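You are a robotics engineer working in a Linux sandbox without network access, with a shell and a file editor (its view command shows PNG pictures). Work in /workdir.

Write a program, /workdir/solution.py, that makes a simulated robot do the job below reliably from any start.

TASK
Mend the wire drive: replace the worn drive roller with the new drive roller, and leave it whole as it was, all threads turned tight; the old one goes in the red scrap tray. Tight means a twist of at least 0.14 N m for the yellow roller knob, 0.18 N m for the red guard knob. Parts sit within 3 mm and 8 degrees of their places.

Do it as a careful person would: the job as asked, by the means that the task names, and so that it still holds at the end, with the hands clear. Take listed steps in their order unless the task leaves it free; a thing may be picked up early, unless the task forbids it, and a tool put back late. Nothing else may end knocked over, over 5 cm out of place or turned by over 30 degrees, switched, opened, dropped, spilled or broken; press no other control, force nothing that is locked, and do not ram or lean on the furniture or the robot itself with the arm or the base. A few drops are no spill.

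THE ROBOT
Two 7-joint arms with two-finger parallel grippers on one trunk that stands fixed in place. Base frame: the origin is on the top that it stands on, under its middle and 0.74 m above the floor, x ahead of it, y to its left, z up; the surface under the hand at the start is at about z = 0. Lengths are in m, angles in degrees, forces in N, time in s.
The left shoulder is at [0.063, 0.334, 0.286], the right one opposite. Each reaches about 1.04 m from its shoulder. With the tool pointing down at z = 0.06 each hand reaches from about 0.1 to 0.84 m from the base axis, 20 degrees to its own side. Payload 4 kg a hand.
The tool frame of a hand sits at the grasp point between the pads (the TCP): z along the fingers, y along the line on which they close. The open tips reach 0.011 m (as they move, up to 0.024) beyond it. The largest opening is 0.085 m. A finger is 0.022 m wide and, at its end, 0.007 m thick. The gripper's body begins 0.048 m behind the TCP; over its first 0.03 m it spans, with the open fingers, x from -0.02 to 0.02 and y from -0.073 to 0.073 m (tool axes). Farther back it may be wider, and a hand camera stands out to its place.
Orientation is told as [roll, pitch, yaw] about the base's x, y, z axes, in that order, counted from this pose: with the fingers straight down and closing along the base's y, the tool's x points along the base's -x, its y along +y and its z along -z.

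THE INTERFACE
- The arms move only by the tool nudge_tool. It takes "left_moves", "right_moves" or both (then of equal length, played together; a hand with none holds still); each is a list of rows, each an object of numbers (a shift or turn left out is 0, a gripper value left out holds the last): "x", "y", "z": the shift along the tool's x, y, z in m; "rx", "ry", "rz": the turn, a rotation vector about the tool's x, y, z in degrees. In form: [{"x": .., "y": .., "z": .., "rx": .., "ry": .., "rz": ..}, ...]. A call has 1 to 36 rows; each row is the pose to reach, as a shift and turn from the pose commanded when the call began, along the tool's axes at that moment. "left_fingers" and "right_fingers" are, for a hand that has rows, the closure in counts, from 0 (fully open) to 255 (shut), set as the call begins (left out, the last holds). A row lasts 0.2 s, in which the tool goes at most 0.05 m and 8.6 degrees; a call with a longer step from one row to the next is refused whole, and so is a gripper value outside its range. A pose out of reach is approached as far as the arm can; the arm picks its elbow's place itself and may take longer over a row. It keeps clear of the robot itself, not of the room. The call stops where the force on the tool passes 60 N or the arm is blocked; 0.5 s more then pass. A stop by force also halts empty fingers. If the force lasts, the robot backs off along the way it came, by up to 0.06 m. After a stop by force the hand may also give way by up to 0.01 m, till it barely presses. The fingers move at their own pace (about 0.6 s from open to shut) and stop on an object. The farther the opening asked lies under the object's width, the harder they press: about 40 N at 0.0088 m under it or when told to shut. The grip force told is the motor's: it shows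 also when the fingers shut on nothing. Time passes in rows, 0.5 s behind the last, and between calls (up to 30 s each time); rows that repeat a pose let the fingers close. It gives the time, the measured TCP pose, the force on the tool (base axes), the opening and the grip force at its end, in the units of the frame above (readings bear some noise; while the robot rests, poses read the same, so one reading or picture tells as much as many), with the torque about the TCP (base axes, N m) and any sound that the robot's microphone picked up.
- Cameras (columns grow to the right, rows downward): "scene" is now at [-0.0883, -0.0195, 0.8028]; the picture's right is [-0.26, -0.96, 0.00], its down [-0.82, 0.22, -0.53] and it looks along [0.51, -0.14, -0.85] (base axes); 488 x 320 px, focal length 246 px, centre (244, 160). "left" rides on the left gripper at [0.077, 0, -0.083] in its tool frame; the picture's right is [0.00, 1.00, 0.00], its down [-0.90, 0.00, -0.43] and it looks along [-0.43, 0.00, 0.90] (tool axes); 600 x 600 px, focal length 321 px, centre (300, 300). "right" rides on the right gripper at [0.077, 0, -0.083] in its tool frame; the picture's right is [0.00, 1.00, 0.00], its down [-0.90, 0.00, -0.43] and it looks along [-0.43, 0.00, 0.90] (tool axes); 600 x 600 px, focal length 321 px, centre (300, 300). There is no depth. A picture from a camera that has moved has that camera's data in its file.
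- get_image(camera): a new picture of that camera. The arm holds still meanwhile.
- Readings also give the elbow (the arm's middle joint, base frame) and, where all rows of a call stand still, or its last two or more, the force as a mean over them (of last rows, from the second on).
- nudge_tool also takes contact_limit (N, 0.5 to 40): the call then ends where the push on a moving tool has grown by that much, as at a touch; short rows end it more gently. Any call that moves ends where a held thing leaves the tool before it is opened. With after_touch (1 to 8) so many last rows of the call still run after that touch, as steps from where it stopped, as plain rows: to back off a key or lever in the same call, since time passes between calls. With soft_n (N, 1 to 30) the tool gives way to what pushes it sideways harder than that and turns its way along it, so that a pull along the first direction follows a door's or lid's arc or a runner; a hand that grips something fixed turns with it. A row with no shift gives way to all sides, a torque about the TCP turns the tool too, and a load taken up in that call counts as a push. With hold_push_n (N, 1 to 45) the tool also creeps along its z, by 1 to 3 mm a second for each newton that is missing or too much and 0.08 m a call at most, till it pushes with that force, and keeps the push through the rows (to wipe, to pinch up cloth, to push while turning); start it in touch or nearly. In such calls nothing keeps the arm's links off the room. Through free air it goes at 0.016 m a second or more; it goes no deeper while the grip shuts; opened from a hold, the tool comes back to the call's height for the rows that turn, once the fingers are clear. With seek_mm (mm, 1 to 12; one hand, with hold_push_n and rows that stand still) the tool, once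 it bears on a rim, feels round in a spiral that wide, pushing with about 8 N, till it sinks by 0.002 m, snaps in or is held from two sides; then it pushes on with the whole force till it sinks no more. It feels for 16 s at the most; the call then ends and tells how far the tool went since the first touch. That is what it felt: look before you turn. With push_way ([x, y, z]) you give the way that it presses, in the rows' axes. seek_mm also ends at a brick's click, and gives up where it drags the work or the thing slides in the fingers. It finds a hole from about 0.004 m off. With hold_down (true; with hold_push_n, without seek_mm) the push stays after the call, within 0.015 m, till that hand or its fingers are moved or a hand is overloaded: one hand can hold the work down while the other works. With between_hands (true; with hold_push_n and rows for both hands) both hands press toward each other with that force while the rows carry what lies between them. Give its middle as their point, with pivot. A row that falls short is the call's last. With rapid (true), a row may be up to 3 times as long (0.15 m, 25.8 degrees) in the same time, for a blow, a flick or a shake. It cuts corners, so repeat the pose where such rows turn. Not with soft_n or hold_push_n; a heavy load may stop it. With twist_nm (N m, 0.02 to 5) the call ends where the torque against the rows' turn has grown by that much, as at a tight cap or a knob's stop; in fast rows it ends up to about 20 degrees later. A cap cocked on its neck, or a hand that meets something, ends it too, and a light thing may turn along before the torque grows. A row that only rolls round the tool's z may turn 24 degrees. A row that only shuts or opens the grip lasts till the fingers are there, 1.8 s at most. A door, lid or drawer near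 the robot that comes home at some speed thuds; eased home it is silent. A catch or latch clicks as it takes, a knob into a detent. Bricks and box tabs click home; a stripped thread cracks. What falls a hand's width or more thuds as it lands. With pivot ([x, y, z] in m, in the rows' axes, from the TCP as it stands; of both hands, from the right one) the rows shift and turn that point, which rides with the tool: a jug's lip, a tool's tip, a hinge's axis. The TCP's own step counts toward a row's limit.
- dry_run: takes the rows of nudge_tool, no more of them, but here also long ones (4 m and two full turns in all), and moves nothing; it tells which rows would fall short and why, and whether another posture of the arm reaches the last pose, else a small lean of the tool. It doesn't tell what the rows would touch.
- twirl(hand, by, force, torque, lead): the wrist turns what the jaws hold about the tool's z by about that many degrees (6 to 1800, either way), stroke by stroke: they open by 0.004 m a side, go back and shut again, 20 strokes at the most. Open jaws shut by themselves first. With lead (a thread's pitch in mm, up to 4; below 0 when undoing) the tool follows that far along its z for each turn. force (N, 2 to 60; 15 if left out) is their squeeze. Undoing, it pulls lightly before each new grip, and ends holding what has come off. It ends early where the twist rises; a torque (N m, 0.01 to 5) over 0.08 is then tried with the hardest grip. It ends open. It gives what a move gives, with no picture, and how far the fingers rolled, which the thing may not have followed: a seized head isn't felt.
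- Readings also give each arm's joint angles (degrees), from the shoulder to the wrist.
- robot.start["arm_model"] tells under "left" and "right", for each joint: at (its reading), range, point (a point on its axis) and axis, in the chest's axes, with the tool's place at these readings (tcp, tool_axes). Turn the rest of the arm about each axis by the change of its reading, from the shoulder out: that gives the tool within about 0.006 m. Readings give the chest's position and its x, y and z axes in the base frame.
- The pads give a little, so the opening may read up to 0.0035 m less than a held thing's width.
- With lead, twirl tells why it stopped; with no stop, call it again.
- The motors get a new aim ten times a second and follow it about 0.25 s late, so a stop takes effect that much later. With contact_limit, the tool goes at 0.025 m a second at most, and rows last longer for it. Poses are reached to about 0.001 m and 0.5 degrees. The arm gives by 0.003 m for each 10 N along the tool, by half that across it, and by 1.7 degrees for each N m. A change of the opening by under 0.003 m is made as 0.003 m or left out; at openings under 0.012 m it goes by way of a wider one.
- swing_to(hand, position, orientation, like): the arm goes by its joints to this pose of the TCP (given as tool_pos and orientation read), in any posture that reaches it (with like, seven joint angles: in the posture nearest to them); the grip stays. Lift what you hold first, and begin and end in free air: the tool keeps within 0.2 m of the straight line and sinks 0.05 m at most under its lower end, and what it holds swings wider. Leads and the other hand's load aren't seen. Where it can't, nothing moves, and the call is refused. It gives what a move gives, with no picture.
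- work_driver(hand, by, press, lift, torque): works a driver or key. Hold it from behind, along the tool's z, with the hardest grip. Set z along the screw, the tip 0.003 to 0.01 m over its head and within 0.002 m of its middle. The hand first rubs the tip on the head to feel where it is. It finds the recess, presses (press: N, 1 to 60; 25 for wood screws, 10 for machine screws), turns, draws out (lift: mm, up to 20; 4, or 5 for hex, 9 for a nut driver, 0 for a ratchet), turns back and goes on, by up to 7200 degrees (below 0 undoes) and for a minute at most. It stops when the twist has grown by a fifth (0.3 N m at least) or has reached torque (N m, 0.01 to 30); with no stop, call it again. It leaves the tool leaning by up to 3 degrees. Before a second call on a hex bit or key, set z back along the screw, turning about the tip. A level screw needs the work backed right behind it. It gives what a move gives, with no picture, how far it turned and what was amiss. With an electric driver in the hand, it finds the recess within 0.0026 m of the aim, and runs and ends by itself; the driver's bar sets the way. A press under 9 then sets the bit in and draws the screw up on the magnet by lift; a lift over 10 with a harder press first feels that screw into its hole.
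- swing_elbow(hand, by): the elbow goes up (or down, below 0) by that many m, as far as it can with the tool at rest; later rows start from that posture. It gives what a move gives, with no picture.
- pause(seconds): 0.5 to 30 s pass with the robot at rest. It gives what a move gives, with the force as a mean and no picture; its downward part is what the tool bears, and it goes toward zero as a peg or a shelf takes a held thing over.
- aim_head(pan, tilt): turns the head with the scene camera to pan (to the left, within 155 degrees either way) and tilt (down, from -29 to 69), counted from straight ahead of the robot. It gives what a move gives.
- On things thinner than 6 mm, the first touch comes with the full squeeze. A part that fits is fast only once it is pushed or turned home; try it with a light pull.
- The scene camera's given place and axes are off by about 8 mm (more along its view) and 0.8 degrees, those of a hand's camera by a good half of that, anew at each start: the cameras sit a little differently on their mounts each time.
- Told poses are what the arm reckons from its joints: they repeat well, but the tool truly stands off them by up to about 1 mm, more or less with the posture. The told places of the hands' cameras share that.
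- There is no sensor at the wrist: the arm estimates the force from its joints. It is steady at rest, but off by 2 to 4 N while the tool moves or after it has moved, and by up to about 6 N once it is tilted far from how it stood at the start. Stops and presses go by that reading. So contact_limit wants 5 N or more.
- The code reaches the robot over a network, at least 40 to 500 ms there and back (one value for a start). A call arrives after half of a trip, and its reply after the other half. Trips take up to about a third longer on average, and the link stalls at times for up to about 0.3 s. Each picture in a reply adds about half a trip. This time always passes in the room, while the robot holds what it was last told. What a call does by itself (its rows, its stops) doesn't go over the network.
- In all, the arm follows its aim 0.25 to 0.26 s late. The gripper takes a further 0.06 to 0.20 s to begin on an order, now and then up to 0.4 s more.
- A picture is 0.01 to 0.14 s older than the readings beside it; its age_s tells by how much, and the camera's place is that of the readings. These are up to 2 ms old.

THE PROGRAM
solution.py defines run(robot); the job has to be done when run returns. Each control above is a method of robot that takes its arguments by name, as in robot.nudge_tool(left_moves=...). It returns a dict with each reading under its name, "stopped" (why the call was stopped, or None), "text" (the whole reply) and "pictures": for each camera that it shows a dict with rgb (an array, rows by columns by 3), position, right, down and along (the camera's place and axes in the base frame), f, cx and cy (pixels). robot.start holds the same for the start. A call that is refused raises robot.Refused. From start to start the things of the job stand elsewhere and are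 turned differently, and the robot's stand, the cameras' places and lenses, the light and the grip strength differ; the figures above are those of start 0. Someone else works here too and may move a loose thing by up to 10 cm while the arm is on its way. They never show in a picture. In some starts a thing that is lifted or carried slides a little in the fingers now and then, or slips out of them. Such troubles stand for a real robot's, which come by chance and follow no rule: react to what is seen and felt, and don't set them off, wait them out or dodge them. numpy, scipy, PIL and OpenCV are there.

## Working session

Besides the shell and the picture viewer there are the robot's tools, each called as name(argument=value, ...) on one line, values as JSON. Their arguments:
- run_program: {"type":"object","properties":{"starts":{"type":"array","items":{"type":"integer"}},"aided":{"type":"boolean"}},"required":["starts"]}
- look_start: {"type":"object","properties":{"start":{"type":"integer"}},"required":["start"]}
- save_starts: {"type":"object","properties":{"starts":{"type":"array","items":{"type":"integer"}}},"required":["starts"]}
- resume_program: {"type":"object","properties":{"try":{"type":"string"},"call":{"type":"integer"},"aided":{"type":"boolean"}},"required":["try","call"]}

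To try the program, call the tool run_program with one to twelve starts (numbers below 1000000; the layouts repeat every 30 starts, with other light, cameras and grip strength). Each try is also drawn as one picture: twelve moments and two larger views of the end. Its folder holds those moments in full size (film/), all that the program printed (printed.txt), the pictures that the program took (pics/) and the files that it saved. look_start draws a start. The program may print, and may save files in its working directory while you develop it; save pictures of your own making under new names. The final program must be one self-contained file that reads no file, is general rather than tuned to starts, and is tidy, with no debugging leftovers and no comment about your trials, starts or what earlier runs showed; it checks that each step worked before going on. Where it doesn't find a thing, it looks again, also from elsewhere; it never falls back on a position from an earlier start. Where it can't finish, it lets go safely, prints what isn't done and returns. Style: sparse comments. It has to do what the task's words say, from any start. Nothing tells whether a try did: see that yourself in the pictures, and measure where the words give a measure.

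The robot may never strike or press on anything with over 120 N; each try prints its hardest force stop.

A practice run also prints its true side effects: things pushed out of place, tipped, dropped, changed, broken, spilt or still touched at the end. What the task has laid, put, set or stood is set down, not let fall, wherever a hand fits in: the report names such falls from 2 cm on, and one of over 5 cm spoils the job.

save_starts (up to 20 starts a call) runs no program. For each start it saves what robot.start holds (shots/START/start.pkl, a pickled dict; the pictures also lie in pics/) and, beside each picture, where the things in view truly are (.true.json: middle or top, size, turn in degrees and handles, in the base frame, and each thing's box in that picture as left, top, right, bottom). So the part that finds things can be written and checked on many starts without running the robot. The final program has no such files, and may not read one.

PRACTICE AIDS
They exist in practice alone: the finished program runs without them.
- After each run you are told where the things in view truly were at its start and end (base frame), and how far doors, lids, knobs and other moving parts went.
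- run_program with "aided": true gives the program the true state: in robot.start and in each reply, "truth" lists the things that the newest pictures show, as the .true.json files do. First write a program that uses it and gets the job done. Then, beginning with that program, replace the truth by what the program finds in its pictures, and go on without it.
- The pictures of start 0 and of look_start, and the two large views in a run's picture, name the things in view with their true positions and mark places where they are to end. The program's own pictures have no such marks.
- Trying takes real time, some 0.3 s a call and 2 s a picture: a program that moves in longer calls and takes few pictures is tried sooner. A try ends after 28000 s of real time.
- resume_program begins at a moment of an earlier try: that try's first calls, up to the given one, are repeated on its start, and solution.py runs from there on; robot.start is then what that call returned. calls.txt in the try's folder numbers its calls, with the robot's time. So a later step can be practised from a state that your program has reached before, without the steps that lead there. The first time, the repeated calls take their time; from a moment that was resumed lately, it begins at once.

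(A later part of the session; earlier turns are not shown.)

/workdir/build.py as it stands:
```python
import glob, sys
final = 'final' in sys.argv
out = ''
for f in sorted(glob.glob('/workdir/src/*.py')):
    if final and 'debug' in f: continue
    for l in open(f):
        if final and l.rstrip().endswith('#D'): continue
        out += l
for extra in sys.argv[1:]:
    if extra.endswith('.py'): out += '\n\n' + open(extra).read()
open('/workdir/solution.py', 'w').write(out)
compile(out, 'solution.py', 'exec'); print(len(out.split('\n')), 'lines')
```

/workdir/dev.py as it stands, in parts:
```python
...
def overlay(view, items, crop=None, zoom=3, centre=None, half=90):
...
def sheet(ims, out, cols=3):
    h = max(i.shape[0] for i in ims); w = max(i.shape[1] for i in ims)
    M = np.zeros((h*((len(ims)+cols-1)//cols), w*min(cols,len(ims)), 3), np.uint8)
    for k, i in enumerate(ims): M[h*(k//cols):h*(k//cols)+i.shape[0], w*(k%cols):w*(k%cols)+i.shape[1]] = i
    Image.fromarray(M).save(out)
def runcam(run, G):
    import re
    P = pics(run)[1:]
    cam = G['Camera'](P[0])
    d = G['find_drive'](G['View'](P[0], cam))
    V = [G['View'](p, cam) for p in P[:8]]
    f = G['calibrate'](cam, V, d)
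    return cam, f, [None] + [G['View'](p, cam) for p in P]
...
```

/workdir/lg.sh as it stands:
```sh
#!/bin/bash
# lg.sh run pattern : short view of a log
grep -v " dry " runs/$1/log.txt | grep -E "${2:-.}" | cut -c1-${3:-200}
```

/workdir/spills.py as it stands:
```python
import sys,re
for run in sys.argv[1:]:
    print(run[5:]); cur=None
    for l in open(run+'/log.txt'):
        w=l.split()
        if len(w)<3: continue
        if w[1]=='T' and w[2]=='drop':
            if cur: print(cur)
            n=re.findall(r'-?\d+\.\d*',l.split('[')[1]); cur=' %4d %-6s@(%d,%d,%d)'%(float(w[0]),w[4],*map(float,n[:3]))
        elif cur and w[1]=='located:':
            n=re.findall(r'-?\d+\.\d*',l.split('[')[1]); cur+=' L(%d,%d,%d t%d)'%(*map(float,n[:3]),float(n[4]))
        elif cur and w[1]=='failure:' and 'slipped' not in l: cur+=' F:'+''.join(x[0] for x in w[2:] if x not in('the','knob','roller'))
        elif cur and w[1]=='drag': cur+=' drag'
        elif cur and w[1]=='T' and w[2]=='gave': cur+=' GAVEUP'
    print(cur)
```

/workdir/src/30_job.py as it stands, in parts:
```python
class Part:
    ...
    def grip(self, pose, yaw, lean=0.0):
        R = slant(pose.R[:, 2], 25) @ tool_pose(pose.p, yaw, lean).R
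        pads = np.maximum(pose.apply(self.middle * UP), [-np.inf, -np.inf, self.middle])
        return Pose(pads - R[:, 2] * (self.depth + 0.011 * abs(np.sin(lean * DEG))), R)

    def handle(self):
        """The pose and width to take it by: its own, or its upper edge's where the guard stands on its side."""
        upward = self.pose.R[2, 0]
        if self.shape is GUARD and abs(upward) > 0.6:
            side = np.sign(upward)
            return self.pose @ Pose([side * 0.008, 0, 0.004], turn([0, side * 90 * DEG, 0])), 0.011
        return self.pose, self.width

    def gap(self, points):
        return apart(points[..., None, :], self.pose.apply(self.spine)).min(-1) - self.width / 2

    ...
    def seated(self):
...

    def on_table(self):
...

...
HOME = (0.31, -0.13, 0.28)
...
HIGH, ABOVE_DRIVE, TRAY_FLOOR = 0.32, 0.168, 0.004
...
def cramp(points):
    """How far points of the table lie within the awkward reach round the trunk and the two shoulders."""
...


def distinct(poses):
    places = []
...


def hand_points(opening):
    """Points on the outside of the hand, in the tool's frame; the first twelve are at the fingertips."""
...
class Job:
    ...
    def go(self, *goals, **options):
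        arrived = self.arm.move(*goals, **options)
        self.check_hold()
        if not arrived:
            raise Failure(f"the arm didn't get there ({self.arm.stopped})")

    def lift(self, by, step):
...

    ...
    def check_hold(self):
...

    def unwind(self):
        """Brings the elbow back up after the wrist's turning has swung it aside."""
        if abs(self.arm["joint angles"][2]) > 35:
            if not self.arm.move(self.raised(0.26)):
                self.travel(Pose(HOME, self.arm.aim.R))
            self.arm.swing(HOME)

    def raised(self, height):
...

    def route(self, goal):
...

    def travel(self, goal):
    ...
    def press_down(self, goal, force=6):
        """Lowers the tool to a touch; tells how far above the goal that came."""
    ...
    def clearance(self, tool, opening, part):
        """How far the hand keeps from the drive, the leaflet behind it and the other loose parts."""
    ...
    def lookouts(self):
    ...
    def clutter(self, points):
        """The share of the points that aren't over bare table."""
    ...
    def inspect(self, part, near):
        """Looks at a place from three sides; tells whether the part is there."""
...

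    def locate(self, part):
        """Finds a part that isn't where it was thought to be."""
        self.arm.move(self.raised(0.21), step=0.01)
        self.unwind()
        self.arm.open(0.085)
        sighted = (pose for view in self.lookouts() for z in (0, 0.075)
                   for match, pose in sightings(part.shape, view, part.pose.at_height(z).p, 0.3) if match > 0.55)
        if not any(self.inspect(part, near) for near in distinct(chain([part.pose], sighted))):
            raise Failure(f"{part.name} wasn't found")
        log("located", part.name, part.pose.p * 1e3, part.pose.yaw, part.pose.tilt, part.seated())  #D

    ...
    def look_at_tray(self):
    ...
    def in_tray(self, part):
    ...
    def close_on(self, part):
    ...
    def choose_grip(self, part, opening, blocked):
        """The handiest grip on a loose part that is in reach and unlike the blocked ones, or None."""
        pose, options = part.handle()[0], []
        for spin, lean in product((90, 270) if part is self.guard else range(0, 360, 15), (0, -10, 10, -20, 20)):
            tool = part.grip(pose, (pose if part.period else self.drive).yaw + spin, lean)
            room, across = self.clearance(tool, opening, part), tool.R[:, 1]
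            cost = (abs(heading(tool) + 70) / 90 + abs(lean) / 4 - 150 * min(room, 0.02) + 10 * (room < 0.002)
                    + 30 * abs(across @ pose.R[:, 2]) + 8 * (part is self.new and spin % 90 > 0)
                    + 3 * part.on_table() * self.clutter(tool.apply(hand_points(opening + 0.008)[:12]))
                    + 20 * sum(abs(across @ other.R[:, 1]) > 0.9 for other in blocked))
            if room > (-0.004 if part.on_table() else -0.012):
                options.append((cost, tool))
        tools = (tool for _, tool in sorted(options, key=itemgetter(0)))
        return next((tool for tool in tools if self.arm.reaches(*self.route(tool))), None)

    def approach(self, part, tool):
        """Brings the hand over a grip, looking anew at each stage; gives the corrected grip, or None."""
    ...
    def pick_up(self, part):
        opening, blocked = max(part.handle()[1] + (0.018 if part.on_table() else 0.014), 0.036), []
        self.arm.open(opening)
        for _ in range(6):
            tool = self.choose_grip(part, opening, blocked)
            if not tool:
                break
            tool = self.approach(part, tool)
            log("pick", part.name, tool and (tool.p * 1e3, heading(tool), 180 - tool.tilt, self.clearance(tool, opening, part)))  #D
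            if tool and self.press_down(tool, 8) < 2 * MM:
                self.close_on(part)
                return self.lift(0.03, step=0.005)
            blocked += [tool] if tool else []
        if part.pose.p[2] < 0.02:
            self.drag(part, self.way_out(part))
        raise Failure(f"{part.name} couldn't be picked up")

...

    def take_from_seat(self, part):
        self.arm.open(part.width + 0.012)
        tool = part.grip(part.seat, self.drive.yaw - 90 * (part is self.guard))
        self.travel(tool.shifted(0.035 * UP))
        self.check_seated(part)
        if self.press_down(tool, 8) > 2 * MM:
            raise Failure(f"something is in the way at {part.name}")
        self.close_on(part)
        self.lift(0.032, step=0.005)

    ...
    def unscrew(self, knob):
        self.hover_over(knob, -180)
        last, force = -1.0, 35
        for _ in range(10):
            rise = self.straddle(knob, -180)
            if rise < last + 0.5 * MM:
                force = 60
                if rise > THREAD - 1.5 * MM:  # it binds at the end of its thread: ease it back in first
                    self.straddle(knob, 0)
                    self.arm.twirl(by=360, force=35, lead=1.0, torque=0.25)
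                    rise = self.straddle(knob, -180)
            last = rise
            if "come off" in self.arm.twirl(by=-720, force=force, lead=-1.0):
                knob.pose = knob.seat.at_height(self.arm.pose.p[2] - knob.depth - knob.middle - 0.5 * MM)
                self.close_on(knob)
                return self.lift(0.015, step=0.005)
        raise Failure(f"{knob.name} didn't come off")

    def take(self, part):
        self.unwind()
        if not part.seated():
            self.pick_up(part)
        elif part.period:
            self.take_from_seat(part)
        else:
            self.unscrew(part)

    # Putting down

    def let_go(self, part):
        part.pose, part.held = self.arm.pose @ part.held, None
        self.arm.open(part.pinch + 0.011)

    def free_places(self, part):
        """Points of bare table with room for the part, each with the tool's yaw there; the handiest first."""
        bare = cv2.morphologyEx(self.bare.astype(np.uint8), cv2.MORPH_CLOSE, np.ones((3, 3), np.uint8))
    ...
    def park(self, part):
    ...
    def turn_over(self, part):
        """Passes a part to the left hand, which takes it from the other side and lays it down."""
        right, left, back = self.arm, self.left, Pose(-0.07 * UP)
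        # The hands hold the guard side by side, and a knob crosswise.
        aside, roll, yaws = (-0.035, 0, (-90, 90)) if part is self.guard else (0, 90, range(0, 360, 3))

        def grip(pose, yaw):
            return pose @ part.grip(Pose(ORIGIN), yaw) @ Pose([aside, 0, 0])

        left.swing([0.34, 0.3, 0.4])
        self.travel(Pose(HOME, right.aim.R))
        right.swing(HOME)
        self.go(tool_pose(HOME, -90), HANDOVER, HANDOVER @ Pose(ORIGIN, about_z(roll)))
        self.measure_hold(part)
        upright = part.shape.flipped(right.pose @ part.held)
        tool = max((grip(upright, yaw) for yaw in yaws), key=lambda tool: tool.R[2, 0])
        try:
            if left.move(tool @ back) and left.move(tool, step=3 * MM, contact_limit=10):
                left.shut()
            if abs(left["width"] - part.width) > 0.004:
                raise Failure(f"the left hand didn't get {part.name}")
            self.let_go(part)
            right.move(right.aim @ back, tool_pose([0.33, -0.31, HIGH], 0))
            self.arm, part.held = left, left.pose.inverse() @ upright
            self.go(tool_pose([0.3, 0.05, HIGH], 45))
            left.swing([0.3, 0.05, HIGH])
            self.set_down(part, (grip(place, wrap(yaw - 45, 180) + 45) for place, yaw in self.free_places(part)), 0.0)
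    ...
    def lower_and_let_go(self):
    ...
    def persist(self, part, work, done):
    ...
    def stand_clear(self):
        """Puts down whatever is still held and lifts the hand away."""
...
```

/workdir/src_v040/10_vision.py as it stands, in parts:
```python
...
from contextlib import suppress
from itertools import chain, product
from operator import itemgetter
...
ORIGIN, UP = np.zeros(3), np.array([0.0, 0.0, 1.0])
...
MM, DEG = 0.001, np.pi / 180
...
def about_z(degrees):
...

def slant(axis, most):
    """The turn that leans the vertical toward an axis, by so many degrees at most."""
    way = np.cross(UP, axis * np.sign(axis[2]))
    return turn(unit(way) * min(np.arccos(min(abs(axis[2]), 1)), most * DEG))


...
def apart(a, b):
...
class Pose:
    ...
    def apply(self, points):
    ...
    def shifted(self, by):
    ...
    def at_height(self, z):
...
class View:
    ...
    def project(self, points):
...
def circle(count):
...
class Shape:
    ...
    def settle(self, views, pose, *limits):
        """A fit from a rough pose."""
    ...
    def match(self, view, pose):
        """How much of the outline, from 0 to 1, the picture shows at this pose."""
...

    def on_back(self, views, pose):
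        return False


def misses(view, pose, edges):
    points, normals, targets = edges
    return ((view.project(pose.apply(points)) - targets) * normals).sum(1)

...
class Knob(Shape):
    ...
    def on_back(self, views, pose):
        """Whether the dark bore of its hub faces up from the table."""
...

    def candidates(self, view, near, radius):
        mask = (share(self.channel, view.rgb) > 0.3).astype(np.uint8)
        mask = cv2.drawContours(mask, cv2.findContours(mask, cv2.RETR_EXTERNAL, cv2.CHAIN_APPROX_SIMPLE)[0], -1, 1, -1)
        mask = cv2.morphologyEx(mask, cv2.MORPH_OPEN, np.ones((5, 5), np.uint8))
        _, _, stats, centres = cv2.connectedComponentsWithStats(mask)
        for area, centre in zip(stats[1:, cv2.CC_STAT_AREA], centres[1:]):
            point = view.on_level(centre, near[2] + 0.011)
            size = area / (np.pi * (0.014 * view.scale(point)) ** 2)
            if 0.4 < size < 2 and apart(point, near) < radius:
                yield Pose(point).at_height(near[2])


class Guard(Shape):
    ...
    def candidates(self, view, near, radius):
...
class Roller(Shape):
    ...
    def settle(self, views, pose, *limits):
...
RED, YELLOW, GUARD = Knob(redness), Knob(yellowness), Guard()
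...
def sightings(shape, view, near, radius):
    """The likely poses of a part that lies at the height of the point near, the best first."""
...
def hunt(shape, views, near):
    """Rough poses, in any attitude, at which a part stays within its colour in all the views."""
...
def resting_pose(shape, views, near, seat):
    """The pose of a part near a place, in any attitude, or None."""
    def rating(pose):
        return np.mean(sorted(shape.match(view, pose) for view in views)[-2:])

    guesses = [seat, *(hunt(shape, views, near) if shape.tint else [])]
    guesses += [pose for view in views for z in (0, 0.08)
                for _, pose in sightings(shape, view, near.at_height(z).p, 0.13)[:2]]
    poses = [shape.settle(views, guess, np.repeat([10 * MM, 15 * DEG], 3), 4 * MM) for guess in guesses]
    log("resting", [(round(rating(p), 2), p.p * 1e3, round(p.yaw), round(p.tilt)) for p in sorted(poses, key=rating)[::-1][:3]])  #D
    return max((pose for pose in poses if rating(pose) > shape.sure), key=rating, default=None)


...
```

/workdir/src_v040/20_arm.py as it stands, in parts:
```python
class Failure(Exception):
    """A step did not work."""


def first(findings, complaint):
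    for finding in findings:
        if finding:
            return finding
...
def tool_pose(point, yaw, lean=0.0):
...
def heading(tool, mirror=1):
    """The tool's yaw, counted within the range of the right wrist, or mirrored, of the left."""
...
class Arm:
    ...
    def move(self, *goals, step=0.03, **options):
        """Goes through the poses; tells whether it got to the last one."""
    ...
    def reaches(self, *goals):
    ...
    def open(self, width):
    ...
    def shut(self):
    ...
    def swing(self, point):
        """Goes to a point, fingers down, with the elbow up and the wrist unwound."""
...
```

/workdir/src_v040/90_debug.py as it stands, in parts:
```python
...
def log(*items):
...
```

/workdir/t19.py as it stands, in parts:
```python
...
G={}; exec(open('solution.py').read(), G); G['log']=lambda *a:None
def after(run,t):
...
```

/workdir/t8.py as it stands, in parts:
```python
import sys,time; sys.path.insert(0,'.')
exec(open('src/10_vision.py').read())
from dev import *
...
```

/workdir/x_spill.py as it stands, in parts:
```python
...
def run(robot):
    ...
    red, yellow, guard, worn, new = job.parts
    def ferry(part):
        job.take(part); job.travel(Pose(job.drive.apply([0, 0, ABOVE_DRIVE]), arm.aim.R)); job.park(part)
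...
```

View /workdir/view/k.png

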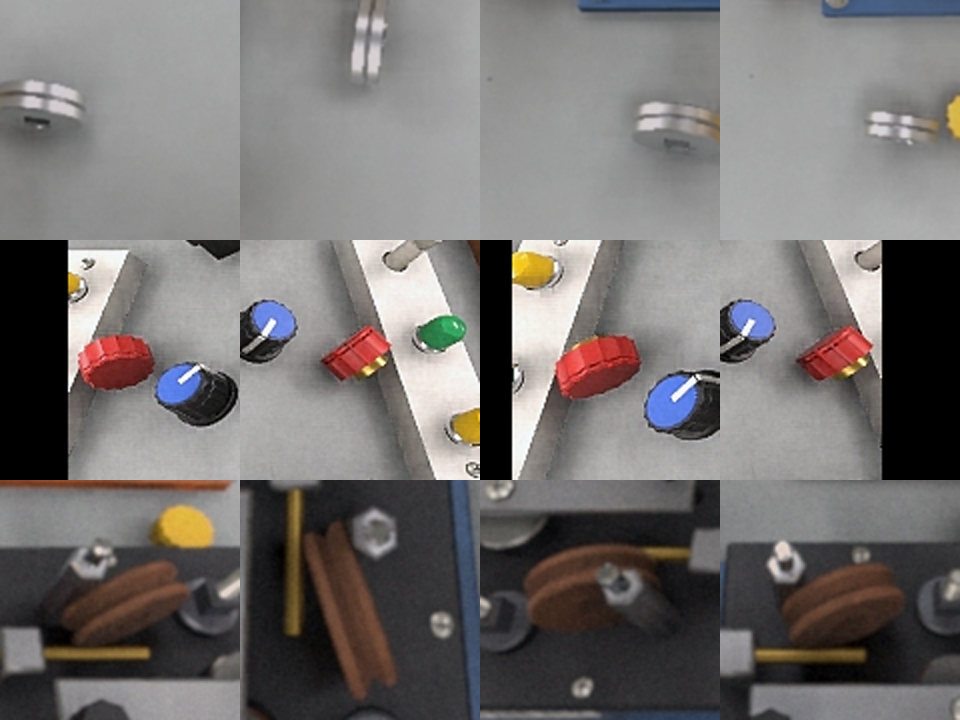

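```bash
cd /workdir
cat > t20.py <<'EOF'
from t19 import *
run='runs/042_start13'; cam,f,V=dev.runcam(run,G); n=after(run,292)
for k in n[:26]:
    s=[(G['RED'].match(V[k],q),q) for p in G['RED'].candidates(V[k],np.array([.303,-.04,0]),.4) for q in [G['RED'].settle([V[k]],p,G['LYING'])]]
    if V[k].eye.p[2]>.39: print(k,[(round(m,2),*(p.p[:2]*1e3).astype(int).tolist()) for m,p in s if p.p[0]<.45])
P=G['Pose']
G['log']=lambda *a:print(a[1])
print(G['resting_pose'](G['RED'],[V[k] for k in (20,22,23)],P([.333,.246,0]),f@G['SEATS'][G['RED']]))
EOF
python t20.py 2>&1 | sed 's/np.float[0-9]*//g' | cut -c1-260
```

```text
19 [((0.12), 243, 206), ((0.45), 415, 232)]
26 [((0.65), 331, 247), ((0.35), 421, 227)]
30 []
31 []
32 [((0.35), 331, 246), ((0.3), 416, 221)]
36 [((0.56), 329, 248), ((0.4), 412, 229)]
37 [((0.39), 238, 210)]
38 []
[((0.96), array([338.58491198, 252.19900234,  12.85470521]), 45, 89), ((0.96), array([321.21887523, 239.20085123,  13.61705948]), 82, 91), ((0.63), array([247.14254488, 203.96245807,   5.8536453 ]), -51, 29)]
<Pose object at 0x7f58cddd3d70>
```

```bash
cd /workdir && ./lg.sh 042_start13 "resting|drop|failure" 150 | awk '$1>290 && $1<460' | cut -c1-120;  ./lg.sh 042_start13 "   r " 260 | awk '$1>290 && $1<410' | grep -E "reach|stopped" | sed -E 's/F \[[^]]*\] Tz [-0-9.]* w [0-9.]*//' | cut -c1-220 | head -6;  ./lg.sh 042_start13 "   r " 60 | awk '$1>290 && $1<298'
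```

```text
  292.3 T drop the red knob [-22.44  75.61 167.8 ]
  296.5 failure: the red knob slipped out of the fingers
  319.9 resting ((0.260 [356.34 -67.89  48.37] -66 59) (0.220 [323.02 -61.86 113.85] 1 8) (0.150 [ 290.79 -256.85   65.6
  339.4 resting ((0.580 [488.59   6.25  61.61] -111 72) (0.580 [488.51   4.8   62.14] 19 73) (0.550 [488.81   5.52  61.6
  356.1 resting ((0.550 [488.2    8.9   62.91] -40 73) (0.540 [552.25 -29.64  79.36] -7 2) (0.530 [488.34   6.59  62.13]
  375.8 resting ((0.680 [402.57 211.78  29.  ] 18 74) (0.670 [402.21 212.77  29.66] 61 72) (0.660 [403.99 211.57  24.81]
  404.4 resting ((0.560 [260.85 204.28  78.59] -1 8) (0.510 [220.96 203.84  77.33] -1 13) (0.510 [241.19 224.97  83.56] 
  423.9 failure: the red knob wasn't found
  441.8 resting ((0.330 [342.55 -69.11  47.2 ] -116 78) (0.280 [322.07 -61.81 114.36] -1 16) (0.270 [362.53 -88.86  50.2
  292.3     r [0.3029, -0.0393, 0.1678] [-0.1, 0.2, 43.1] F 
  294.1     r [0.2845, -0.021, 0.1685] [-0.2, -0.1, 4.1] F [
  295.3     r [0.2847, -0.0209, 0.1804] [-0.1, -0.2, 4.3] F 
  296.5     r [0.2847, -0.0209, 0.1802] [0.0, 0.4, 4.3] F [-
```

```bash
cd /workdir && cat > t20.py <<'EOF'
from t19 import *
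run='runs/042_start13'; cam,f,V=dev.runcam(run,G)
print([(l.split()[0],l.split()[2]) for l in open(run+'/log.txt') if ' pic ' in l and 356<float(l.split()[0])<406])
P=G['Pose']
G['log']=lambda *a:print([(r,(p).astype(int).tolist(),t) for r,p,y,t in a[1]])
for ks in ((27,28,29),(33,34,35)):
    print([(V[k].eye.p*1e3).astype(int).tolist() for k in ks])
    G['resting_pose'](G['RED'],[V[k] for k in ks],P([.331,.247,0]),f@G['SEATS'][G['RED']])
dev.sheet([dev.overlay(V[k],[],centre=V[k].project(np.array([.333,.246,.014])),half=100,zoom=1) for k in (26,27,28,29,32,33,34,35)],'view/k.png',4)
EOF
python t20.py 2>&1 | sed 's/np.float[0-9]*//g' | cut -c1-260
```

```text
[('356.1', '25'), ('360.1', '26'), ('367.3', '27'), ('371.5', '28'), ('375.8', '29'), ('383.9', '30'), ('388.1', '31'), ('391.6', '32'), ('395.9', '33'), ('400.1', '34'), ('404.4', '35')]
[[407, 248, 297], [330, 323, 298], [256, 247, 297]]
[((0.66), [403, 210, 27], 77), ((0.65), [403, 210, 27], 76), ((0.56), [238, 202, 18], 69)]
[[323, 202, 298], [246, 277, 297], [172, 201, 298]]
[((0.63), [402, 211, 25], 62), ((0.63), [406, 211, 22], 56), ((0.63), [402, 211, 25], 62)]
```

View /workdir/view/k.png

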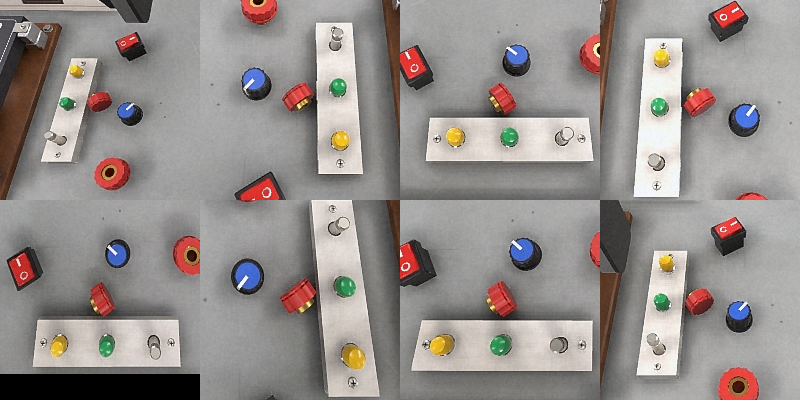

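```bash
cd /workdir && python - <<'EOF'
def rep(a,b,n=1):
    global s
    assert s.count(a)==n,(s.count(a),a)
    s=s.replace(a,b)
s=open('src/10_vision.py').read()
rep('''    def on_back(self, views, pose):
        return False
''','''    def on_back(self, views, pose):
        return False

    def on_edge(self, views, point):
        """Rough poses at which it may stand on its edge at a point of the table."""
        return []
''')
rep('''    def candidates(self, view, near, radius):
        mask = (share''','''    def on_edge(self, views, point):
        return [Pose([*point[:2], 0.0134], about_z(yaw) @ ON_EDGE) @ Pose(-0.011 * UP) for yaw in range(0, 180, 20)]

    def candidates(self, view, near, radius):
        mask = (share''')
rep('''def slant(axis, most):''','''ON_EDGE = turn([0, -90 * DEG, 0])


def slant(axis, most):''')
rep("    guesses = [seat, *(hunt(","    guesses = [seat, *shape.on_edge(views, near.p), *(hunt(")
open('src/10_vision.py','w').write(s)

s=open('src/20_arm.py').read()
rep('''    """A step did not work."""
''','''    """A step did not work."""


class Blocked(Failure):
    """The arm did not get where it was sent."""
''')
open('src/20_arm.py','w').write(s)

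s=open('src/30_job.py').read()
rep('''raise Failure(f"the arm didn't get there''','''raise Blocked(f"the arm didn't get there''')
# handle
a=s.index("    def handle(self):"); b=s.index("    def gap(self")
s=s[:a]+'''    def handle(self):
        """The pose and width to take it by: its own, or its upper edge's where a flat part stands on its side."""
        x, y, _ = self.pose.R[2]
        spin = about_z(np.arctan2(0 if self.shape is GUARD else y, x) / DEG)
        if self.period and (self.pose.R @ spin)[2, 0] > 0.6:
            return self.pose @ Pose(self.shape.BODY.mean(0), spin) @ Pose([0.008, 0, 0], ON_EDGE.T), 0.011
        return self.pose, self.width

'''+s[b:]
# locate
a=s.index("    def locate(self, part):"); b=s.index("""            raise Failure(f"{part.name} wasn't found")""")
s=s[:a]+'''    def leads(self, part):
        """Where a lost part may be: where it was last, then where the lookouts show something like it."""
        yield part.pose
        faint = []
        for view in self.lookouts():
            for z in (0, 0.075):
                seen = sightings(part.shape, view, part.pose.at_height(z).p, 0.35)
                yield from (pose for match, pose in seen if match > 0.55)
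                faint += [pose for _, pose in seen if not z]
        yield from sorted(faint, key=lambda pose: apart(pose.p, part.pose.p))[:12]

    def locate(self, part):
        """Finds a part that isn't where it was thought to be."""
        self.arm.move(self.raised(0.21), step=0.01)
        self.unwind()
        self.arm.open(0.085)
        if not any(self.inspect(part, near) for near in distinct(self.leads(part))):
'''+s[b:]
# choose_grip / pick_up / drag
rep('''        pose, options = part.handle()[0], []
        for spin, lean in product((90, 270) if part is self.guard else range(0, 360, 15), (0, -10, 10, -20, 20)):
''','''        (pose, width), options = part.handle(), []
        spins = (90, 270) if part is self.guard or width < part.width else range(0, 360, 15)
        for spin, lean in product(spins, (0, -10, 10, -20, 20)):
''')
rep('''tool.apply(hand_points(opening + 0.008)[:12]))
                    + 20 * sum(abs(across @ other.R[:, 1]) > 0.9 for other in blocked))
            if room > (-0.004 if part.on_table() else -0.012):
''','''tool.apply(hand_points(opening + 0.008)[:12])))
            tried = any(abs(across @ other.R[:, 1]) > 0.9 and tool.R[:, 2] @ other.R[:, 2] > 0.96 for other in blocked)
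            if room > (-0.004 if part.on_table() else -0.012) and not tried:
''')
a=s.index("            tool = self.approach(part, tool)\n"); b=s.index("    def take_from_seat")
s=s[:a]+'''            with suppress(Blocked):
                tool = self.approach(part, tool)
                log("pick", part.name, tool and (tool.p * 1e3, heading(tool), 180 - tool.tilt, self.clearance(tool, opening, part)))  #D
                if tool and self.press_down(tool, 8) < 2 * MM:
                    self.close_on(part)
            if part.held:
                return self.lift(0.03, step=0.005)
            blocked += [tool] if tool else []
        if part.pose.p[2] < 0.02:
            self.drag(part)
        raise Failure(f"{part.name} couldn't be picked up")

    def ways_out(self, part):
        """Shifts over bare table that take a part clear of the drive and the robot, the best first."""
        def cost(way):
            track = np.vstack([part.pose.shifted(s * way).apply(part.shape.BODY) for s in np.linspace(0.3, 1, 8)])
            end = part.pose.p + way
            return self.clutter(track) + cramp(end) + 4 * max(0.14 - apart(end, self.drive.p), 0) + apart(way, ORIGIN)
        return sorted(np.vstack([length * circle(16) for length in (0.05, 0.1)]), key=cost)[:6]

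    def drag(self, part):
        """Slides a part over the table with the shut fingertips on its top."""
        tools = (tool_pose(part.pose.at_height(0).p, self.drive.yaw - spin, lean) @ Pose(-0.024 * UP)
                 for lean in (0, -15, 15, -30, 30, -45, 45) for spin in range(0, 181, 45))
        tool, way = first(((tool, way) for tool in tools if self.clearance(tool.shifted(0.008 * UP), 0, part) > 0
                           and self.arm.reaches(*self.route(tool))
                           for way in self.ways_out(part) if self.arm.reaches(*self.route(tool), tool.shifted(way))),
                          f"{part.name} is out of reach")
        log("drag", part.name, way * 1e3, heading(tool), 180 - tool.tilt)  #D
        self.arm.shut()
        self.travel(tool.shifted(0.04 * UP))
        self.press_down(tool)
        self.arm.move(self.arm.aim.shifted(way), step=0.004, hold_push_n=8)
        part.pose = part.pose.shifted(way)
        self.arm.move(self.raised(0.1), step=0.01)

'''+s[b:]
rep("                return self.lift(0.015, step=0.005)","                return self.lift(0.009, step=0.005)")
a=s.index("    def take(self, part):"); b=s.index("    # Putting down")
s=s[:a]+'''    def draw_out(self):
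        """Brings a round part off the drive by the shortest way, just over what it stood on."""
        self.arm.move(self.arm.aim.shifted(self.drive.R @ [-0.075, 0, 0.005]), step=0.012)
        self.check_hold()

    def take(self, part):
        self.unwind()
        if not part.seated():
            return self.pick_up(part)
        if part.period:
            self.take_from_seat(part)
        else:
            self.unscrew(part)
        if part is not self.guard:
            self.draw_out()

'''+s[b:]
rep('''        left.swing([0.34, 0.3, 0.4])
        self.travel(Pose(HOME''','''        self.travel(Pose(HOME''')
rep('''        try:
            if left.move(tool @ back)''','''        try:
            left.swing([0.34, 0.3, 0.4])
            if left.move(tool @ back)''')
open('src/30_job.py','w').write(s)
s=open('src/10_vision.py').read()
rep("from itertools import chain, product","from itertools import product")
open('src/10_vision.py','w').write(s)
EOF
grep -n "chain" src/*.py; python build.py; python t20.py 2>&1 | sed 's/np.float[0-9]*//g' | cut -c1-200 | tail -4
python - <<'EOF'
G={}; exec(open('/workdir/solution.py').read(), G)
import numpy as np
P,turn,az=G['Pose'],G['turn'],G['about_z']; np.set_printoptions(precision=3,suppress=True)
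g=G['Part']('g',G['GUARD'],.054,.006,.017,360,.12); r=G['Part']('r',G['NEW'],.04,.006,.019,90)
for part,pose in ((g,P([0,0,.027],turn([0,1.5,0]))),(g,P([0,0,.027],turn([0,-1.5,0]))),(r,P([0,0,.02],turn([1.5,0,0])@az(33))),(r,P([0,0,0]))):
    part.pose=pose; h,w=part.handle(); t=part.grip(h,h.yaw+90); print(h.p,h.R[:,2],w,t.p,t.R[:,1],pose.R[:,2])
EOF
```

```text
1365 lines
[[407, 248, 297], [330, 323, 298], [256, 247, 297]]
[((0.9), [338, 250, 14], 89), ((0.89), [338, 250, 14], 89), ((0.66), [403, 210, 27], 77)]
[[323, 202, 298], [246, 277, 297], [172, 201, 298]]
[((0.95), [339, 251, 12], 89), ((0.95), [339, 251, 12], 89), ((0.68), [339, 253, 10], 89)]
[0.003 0.    0.035] [-0.071  0.     0.997] 0.011 [0.002 0.    0.058] [ 0.997 -0.     0.071] [0.997 0.    0.071]
[-0.003 -0.     0.035] [0.071 0.    0.997] 0.011 [-0.002 -0.     0.058] [-0.997  0.     0.071] [-0.997 -0.     0.071]
[-0.    -0.005  0.028] [0.    0.071 0.997] 0.011 [ 0.    -0.004  0.053] [-0.    -0.997  0.071] [ 0.    -0.997  0.071]
[0. 0. 0.] [0. 0. 1.] 0.04 [0.    0.    0.025] [-1.  0.  0.] [0. 0. 1.]
```

```bash
cd /workdir && python - <<'EOF'
def rep(a,b,n=1):
    global s
    assert s.count(a)==n,(s.count(a),a)
    s=s.replace(a,b)
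s=open('src/30_job.py').read()
rep('''        spin = about_z(np.arctan2(0 if self.shape is GUARD else y, x) / DEG)
        if self.period and (self.pose.R @ spin)[2, 0] > 0.6:
''','''        y, steep = (0, 0.6) if self.shape is GUARD else (y, 0.85)
        spin = about_z(np.arctan2(y, x) / DEG)
        if self.period and np.hypot(x, y) > steep:
''')
rep('''        self.arm.shut()
        self.travel(tool.shifted(0.04 * UP))
''','''        self.go(self.raised(ABOVE_DRIVE), step=0.02)
        self.arm.shut()
        self.travel(tool.shifted(0.04 * UP))
''')
open('src/30_job.py','w').write(s)
s=open('x_spill.py').read()
a=s.index("    def ferry(part):")
s=s[:a]+'''    def again(part):
        if part.seated():
            state["left"] = rng.uniform(0.02, 0.14); job.take(part)
        else:
            job.take(part)
            lift = 0.032 if part.period else 0.009
            job.travel(part.grip(part.seat.shifted((0.032 if part.period else 0.02) * UP), heading(arm.aim)))
            state["left"] = max(rng.uniform(0.02, 0.14) - lift, 0.001)
            job.draw_out()
        if part is worn: job.look_at_tray()
        job.park(part)
    out = []
    for part, count in ((red, 3), (guard, 0), (yellow, 4), (worn, 4)):
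        if not count:
            state["left"] = None; job.persist(part, job.take_off, Part.on_table)
        for k in range(count):
            try:
                job.persist(part, again, lambda p: p.on_table() or job.in_tray(p)); out.append("ok")
            except Failure as f:
                out.append(str(f)[4:]); log("T gave up", f); state["left"] = None
                job.lower_and_let_go(); part.pose = None
                break
    print(*out)
    job.stand_clear()
ATTEMPTS = 4
'''
open('x_spill2.py','w').write(s)
EOF
python build.py x_spill2.py
```

```text
1429 lines
```

run_program(starts=[1,6,13,19], aided=true)

```text
start 1: the program ran to its end; ended at 1881 s after 805 calls; force stops 0; side effects: wd roller knob on the floor; wd worn was dropped, not set down; picture: runs/043_start1/film.png
truly, at the start (base frame, m): new drive roller middle [0.358, 0.024, 0.006], turned -10.0 degrees; clear roller guard middle [0.375, -0.165, 0.108], turned -90.0 degrees; yellow roller knob middle [0.375, -0.165, 0.097], turned -90.0 degrees; red guard knob middle [0.375, -0.11, 0.122], turned -90.0 degrees; worn drive roller middle [0.375, -0.165, 0.082], turned -90.0 degrees; red scrap tray top [0.35, -0.39, 0.004], turned -90.0 degrees; drive leaflet middle [0.582, -0.155, 0.133], turned -88.0 degrees; red scrap tray middle [0.35, -0.39, 0.015], turned -90.0 degrees; mains rocker middle [0.445, 0.155, 0.017], turned -110.0 degrees; blue pointer knob middle [0.367, 0.155, 0.011], turned -130.0 degrees; yellow lamp lens middle [0.42, 0.23, 0.019], turned -90.0 degrees; green lamp lens middle [0.375, 0.23, 0.019], turned -90.0 degrees; red cable socket middle [0.29, 0.155, 0.017], turned -90.0 degrees
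truly, at the end (base frame, m): new drive roller middle [0.358, 0.024, 0.006], turned -10.0 degrees; clear roller guard middle [0.251, -0.064, 0.006], turned -89.0 degrees; yellow roller knob middle [-1.668, -0.044, -0.726], turned 174.0 degrees; red guard knob middle [0.097, -0.12, 0.009], turned 80.0 degrees; worn drive roller middle [0.217, -0.163, 0.006], turned -134.0 degrees; red scrap tray top [0.35, -0.39, 0.004], turned -90.0 degrees; drive leaflet middle [0.582, -0.155, 0.133], turned -88.0 degrees; red scrap tray middle [0.35, -0.39, 0.015], turned -90.0 degrees; panel leaflet middle [0.629, 0.415, 0.133], turned -90.0 degrees; red cable socket middle [0.29, 0.155, 0.017], turned -90.0 degrees; blue pointer knob middle [0.367, 0.155, 0.011], turned -130.0 degrees; mains rocker middle [0.445, 0.155, 0.017], turned -110.0 degrees; green lamp lens middle [0.375, 0.23, 0.019], turned -90.0 degrees; yellow lamp lens middle [0.42, 0.23, 0.019], turned -90.0 degrees
ok ok red knob wasn't found ok ok yellow knob wasn't found ok ok ok ok

start 6: the program ran to its end; ended at 1522 s after 610 calls; force stops 0; side effects: wd guard knob on the floor; wd worn was dropped, not set down; picture: runs/043_start6/film.png
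truly, at the start (base frame, m): new drive roller middle [0.111, 0.005, 0.006], turned -56.0 degrees; clear roller guard middle [0.325, -0.165, 0.108], turned -90.0 degrees; yellow roller knob middle [0.325, -0.165, 0.097], turned -90.0 degrees; red guard knob middle [0.325, -0.11, 0.122], turned -90.0 degrees; worn drive roller middle [0.325, -0.165, 0.082], turned -90.0 degrees; red scrap tray top [0.3, -0.39, 0.004], turned -90.0 degrees; drive leaflet middle [0.53, -0.126, 0.133], turned -79.0 degrees; red scrap tray middle [0.3, -0.39, 0.015], turned -90.0 degrees; mains rocker middle [0.395, 0.155, 0.017], turned -110.0 degrees; blue pointer knob middle [0.317, 0.155, 0.011], turned -130.0 degrees
truly, at the end (base frame, m): new drive roller middle [0.111, 0.005, 0.006], turned -56.0 degrees; clear roller guard middle [0.203, 0.044, 0.006], turned -76.0 degrees; yellow roller knob middle [0.264, -0.103, 0.009], turned 96.0 degrees; worn drive roller middle [0.243, -0.037, 0.006], turned 69.0 degrees; red scrap tray top [0.3, -0.39, 0.004], turned -90.0 degrees; red cable socket middle [0.24, 0.155, 0.017], turned -90.0 degrees; blue pointer knob middle [0.317, 0.155, 0.011], turned -130.0 degrees; drive leaflet middle [0.53, -0.126, 0.133], turned -79.0 degrees; mains rocker middle [0.395, 0.155, 0.017], turned -110.0 degrees; panel leaflet middle [0.579, 0.415, 0.133], turned -90.0 degrees; panel fuse middle [0.28, 0.23, 0.023], turned 180.0 degrees; green lamp lens middle [0.325, 0.23, 0.019], turned -90.0 degrees; yellow lamp lens middle [0.37, 0.23, 0.019], turned -90.0 degrees; red scrap tray middle [0.3, -0.39, 0.015], turned -90.0 degrees
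red knob wasn't found ok ok ok ok ok ok ok ok

start 13: the program ran to its end; ended at 1466 s after 674 calls; force stops 0; side effects: wd guard knob on the floor; wd worn was dropped, not set down; picture: runs/043_start13/film.png
truly, at the start (base frame, m): new drive roller middle [0.35, 0.052, 0.006], turned 179.0 degrees; clear roller guard middle [0.325, -0.115, 0.108], turned -90.0 degrees; yellow roller knob middle [0.325, -0.115, 0.097], turned -90.0 degrees; red guard knob middle [0.325, -0.06, 0.122], turned -90.0 degrees; red scrap tray top [0.3, -0.34, 0.004], turned -90.0 degrees; drive leaflet middle [0.56, -0.144, 0.133], turned -90.0 degrees; mains rocker middle [0.395, 0.205, 0.017], turned -110.0 degrees; red scrap tray middle [0.3, -0.34, 0.015], turned -90.0 degrees; blue pointer knob middle [0.317, 0.205, 0.011], turned -130.0 degrees
truly, at the end (base frame, m): new drive roller middle [0.35, 0.052, 0.006], turned 179.0 degrees; clear roller guard middle [0.2, -0.038, 0.006], turned -94.0 degrees; yellow roller knob middle [0.104, -0.22, 0.009], turned 30.0 degrees; worn drive roller middle [0.064, -0.023, 0.02], turned -54.0 degrees; red scrap tray top [0.3, -0.34, 0.004], turned -90.0 degrees; panel leaflet middle [0.579, 0.465, 0.133], turned -90.0 degrees; red scrap tray middle [0.3, -0.34, 0.015], turned -90.0 degrees; red cable socket middle [0.24, 0.205, 0.017], turned -90.0 degrees; drive leaflet middle [0.56, -0.144, 0.133], turned -90.0 degrees; blue pointer knob middle [0.317, 0.205, 0.011], turned -130.0 degrees; yellow lamp lens middle [0.37, 0.28, 0.019], turned -90.0 degrees; green lamp lens middle [0.325, 0.28, 0.019], turned -90.0 degrees; mains rocker middle [0.395, 0.205, 0.017], turned -110.0 degrees
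red knob wasn't found ok ok ok ok ok worn roller couldn't be picked up

start 19: the program ran to its end; ended at 1066 s after 437 calls; force stops 0; side effects: wd worn was dropped, not set down; picture: runs/043_start19/film.png
truly, at the start (base frame, m): new drive roller middle [0.259, -0.029, 0.006], turned 173.0 degrees; clear roller guard middle [0.275, -0.165, 0.108], turned -90.0 degrees; yellow roller knob middle [0.275, -0.165, 0.097], turned -90.0 degrees; red guard knob middle [0.275, -0.11, 0.122], turned -90.0 degrees; worn drive roller middle [0.275, -0.165, 0.082], turned -90.0 degrees; red scrap tray top [0.25, -0.39, 0.004], turned -90.0 degrees; drive leaflet middle [0.502, -0.221, 0.133], turned -97.0 degrees; red scrap tray middle [0.25, -0.39, 0.015], turned -90.0 degrees; mains rocker middle [0.345, 0.155, 0.017], turned -110.0 degrees
truly, at the end (base frame, m): new drive roller middle [0.264, -0.027, 0.006], turned 169.0 degrees; clear roller guard middle [0.24, 0.07, 0.006], turned 0.0 degrees; yellow roller knob middle [0.233, -0.012, 0.009], turned 122.0 degrees; red guard knob middle [0.164, -0.106, 0.009], turned -111.0 degrees; worn drive roller middle [0.196, -0.167, 0.006], turned -125.0 degrees; red scrap tray top [0.25, -0.39, 0.004], turned -90.0 degrees; panel leaflet middle [0.529, 0.415, 0.133], turned -90.0 degrees; red scrap tray middle [0.25, -0.39, 0.015], turned -90.0 degrees; drive leaflet middle [0.502, -0.221, 0.133], turned -97.0 degrees; red cable socket middle [0.19, 0.155, 0.017], turned -90.0 degrees; blue pointer knob middle [0.267, 0.155, 0.011], turned -130.0 degrees; mains rocker middle [0.345, 0.155, 0.017], turned -110.0 degrees
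ok ok ok ok ok ok ok ok ok ok ok
```

```bash
cd /workdir && python spills.py runs/043_*
```

```text
043_start1
  286 red   @(-108,96,167) L(260,-65,0 t0)
  339 red   @(-74,54,168) L(305,-103,14 t89) drag F:rcbpu L(308,-96,14 t88) drag F:rcbpu L(293,-92,0 t0)
  478 red   @(-42,55,163) F:rwf F:rwf F:rwf GAVEUP
 1133 yellow@(-63,12,168) L(220,-209,10 t84) F:yisot L(217,100,-5 t0) L(215,93,0 t0)
 1350 yellow@(-21,0,136) L(240,-180,-5 t0) L(212,95,0 t0)
 1502 yellow@(0,0,134) F:ywf F:ywf F:ywf GAVEUP
 1667 worn  @(-74,-1,138) L(299,-162,0 t0)
 1705 worn  @(-11,0,133) L(319,-147,3 t16) L(418,-26,0 t0)
 1820 worn  @(-75,0,138) L(301,-163,0 t0)
 1857 worn  @(-10,0,133) L(216,-160,0 t0)
043_start13
  282 red   @(-32,54,163) F:rwf F:rwf F:rwf GAVEUP
  918 yellow@(-75,0,141) L(249,-114,0 t0)
  970 yellow@(-74,0,139) L(244,-107,0 t0)
 1014 yellow@(-10,0,135) L(78,-207,-5 t0) L(263,106,0 t0)
 1233 yellow@(-75,0,139) L(247,-115,0 t0)
 1268 worn  @(-42,0,135) L(242,-119,0 t0)
 1314 worn  @(-42,0,136) L(56,-25,17 t88) F:wioor L(57,-25,19 t89) F:wioor L(58,-25,20 t89) F:wcbpu GAVEUP
043_start19
  289 red   @(-70,61,166) L(207,-103,0 t0)
  341 red   @(-74,55,167) L(41,-61,0 t0)
  393 red   @(-21,53,162) L(172,-115,0 t0)
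  655 yellow@(-74,0,142) L(199,-163,0 t0) drag F:ycbpu L(201,-167,0 t0) drag F:ycbpu L(206,-175,0 t0) drag F:ycbpu L(213,-185,0 t0)
  827 worn  @(-74,0,168) L(202,-205,0 t0) drag F:wcbpu L(189,-134,0 t0) drag F:wcbpu L(208,-38,0 t0)
 1040 worn  @(-53,0,136) L(194,-167,0 t0)
043_start6
  283 red   @(-32,55,164) F:rwf F:rwf F:rwf GAVEUP
 1041 yellow@(-74,0,141) L(250,-164,0 t0)
 1087 yellow@(0,0,134) L(180,-164,-5 t0) L(321,21,0 t0)
 1251 yellow@(-75,0,168) L(217,-86,25 t83) L(325,23,0 t0)
 1344 yellow@(-75,0,168) L(248,-141,0 t0)
 1374 worn  @(0,0,124) L(323,-165,76 t0)
 1409 worn  @(-75,0,137) L(223,-132,0 t0) drag F:wcbpu L(241,-36,0 t0) F:wioor L(241,-37,0 t0) F:wioor L(241,-37,0 t0)
```

```bash
cd /workdir; ./lg.sh 043_start19 "." 300 | awk '$1>=675' | grep -m1 -A7 " drag " | sed -E 's/ Tz [-0-9.]* w [0-9.]*//' | cut -c1-250; echo; ./lg.sh 043_start6 "pic|located|fail|drag" 170 | awk '$1>=1440' | tail -5;  grep " dry " runs/043_start6/log.txt | awk '$1>1480' | tail -2 | cut -c1-200; echo; ./lg.sh 043_start1 "resting" 90 | awk '$1>478 && $1<700'; ./lg.sh 043_start1 "pic" 150 | awk '$1>478 && $1<700' | grep -c "red:"
```

```text
  686.8 drag the yellow knob [-19.51  98.08   0.  ] -45.006 30.000
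  691.8     r [0.1986, -0.1649, 0.2098] [0.0, 0.1, -0.1] F [0.3, 0.7, -0.4] J (37 -5 -11 131 -1 54 132) 
  693.6     r [0.1986, -0.1649, 0.2097] [0.0, 0.1, -0.1] F [0.4, 0.6, -0.5] J (37 -5 -11 131 -1 54 132) 
  697.5     r [0.1922, -0.1566, 0.0614] [0.1, -30.2, -44.9] F [1.2, -0.3, 0.8] J (68 36 -24 136 51 47 -2) 
  699.9     r [0.1926, -0.1556, 0.0432] [0.2, -30.1, -45.0] F [-1.1, 0.5, 2.0] J (69 39 -22 137 54 44 -6) stopped in row 9 (right hand): the force on the tool changed by as much as was asked; the commanded pose now lies on the row's line, as far alon
  704.6     r [0.1896, -0.0964, 0.0257] [-0.3, -31.4, -45.0] F [2.0, -9.9, 18.6] J (71 45 -22 125 50 51 -1) 
  707.1     r [0.1882, -0.091, 0.0945] [0.2, -30.1, -45.0] F [-0.6, 0.0, -2.2] J (66 34 -28 123 42 59 9) 
  707.1 failure: the yellow knob couldn't be picked up

 1502.2 failure: the worn roller is out of reach
 1511.0   pic 180 (new:[111,5,6],-56,0 cle:[203,44,6],-76,0 yel:[264,-103,9],96,0 red:[-1761,2232,-731],18,0 wor:[243,-37,6],69,180)
 1514.8   pic 181 (new:[111,5,6],-56,0 cle:[203,44,6],-76,0 yel:[264,-103,9],96,0 red:[-1761,2232,-731],18,0 wor:[243,-37,6],69,180)
 1518.7   pic 182 (new:[111,5,6],-56,0 cle:[203,44,6],-76,0 yel:[264,-103,9],96,0 red:[-1761,2232,-731],18,0 wor:[243,-37,6],69,180)
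 1518.7 located: the worn roller [241.82 -37.02   0.  ] -110.525 0.000 False

  498.4 resting ((0.400 [ 333.28 -120.62   92.8 ] 71 66) (0.400 [ 333.33 -120.74   92.52] 
  515.4 resting ((0.630 [447.72 164.75  39.25] 56 120) (0.510 [535.05 -41.5  108.1 ] 24 69
  541.5 resting ((0.480 [535.24 -38.85 106.43] -6 70) (0.470 [534.65 -38.37 107.  ] 59 74)
  559.0 resting ((0.530 [535.57 -40.19 106.67] 4 68) (0.520 [545.42   3.84  11.97] -3 20) 
  587.6 resting ((0.510 [535.4  -40.04 107.2 ] 30 69) (0.510 [535.43 -40.1  107.16] -37 69
  602.7 resting ((0.590 [301.95 167.71  22.12] 44 109) (0.540 [309.15 158.77  76.22] 2 10)
  617.7 resting ((0.640 [440.8  147.52  27.99] -28 77) (0.640 [447.34 169.75  40.04] 4 97)
  634.6 resting ((0.230 [ 371.58 -109.27  112.48] 0 24) (0.210 [ 344.33 -302.72   66.81] 1
  651.7 resting ((0.460 [552.82  -8.64   3.03] 9 19) (0.380 [555.27 -32.44 109.09] -33 78)
  678.4 resting ((0.450 [535.67 -39.03 105.89] 12 66) (0.450 [535.04 -38.14 106.78] 39 70)
  696.2 resting ((0.490 [565.95 -38.37  80.17] 5 9) (0.470 [535.65 -36.18 106.84] -71 67) 
47
```

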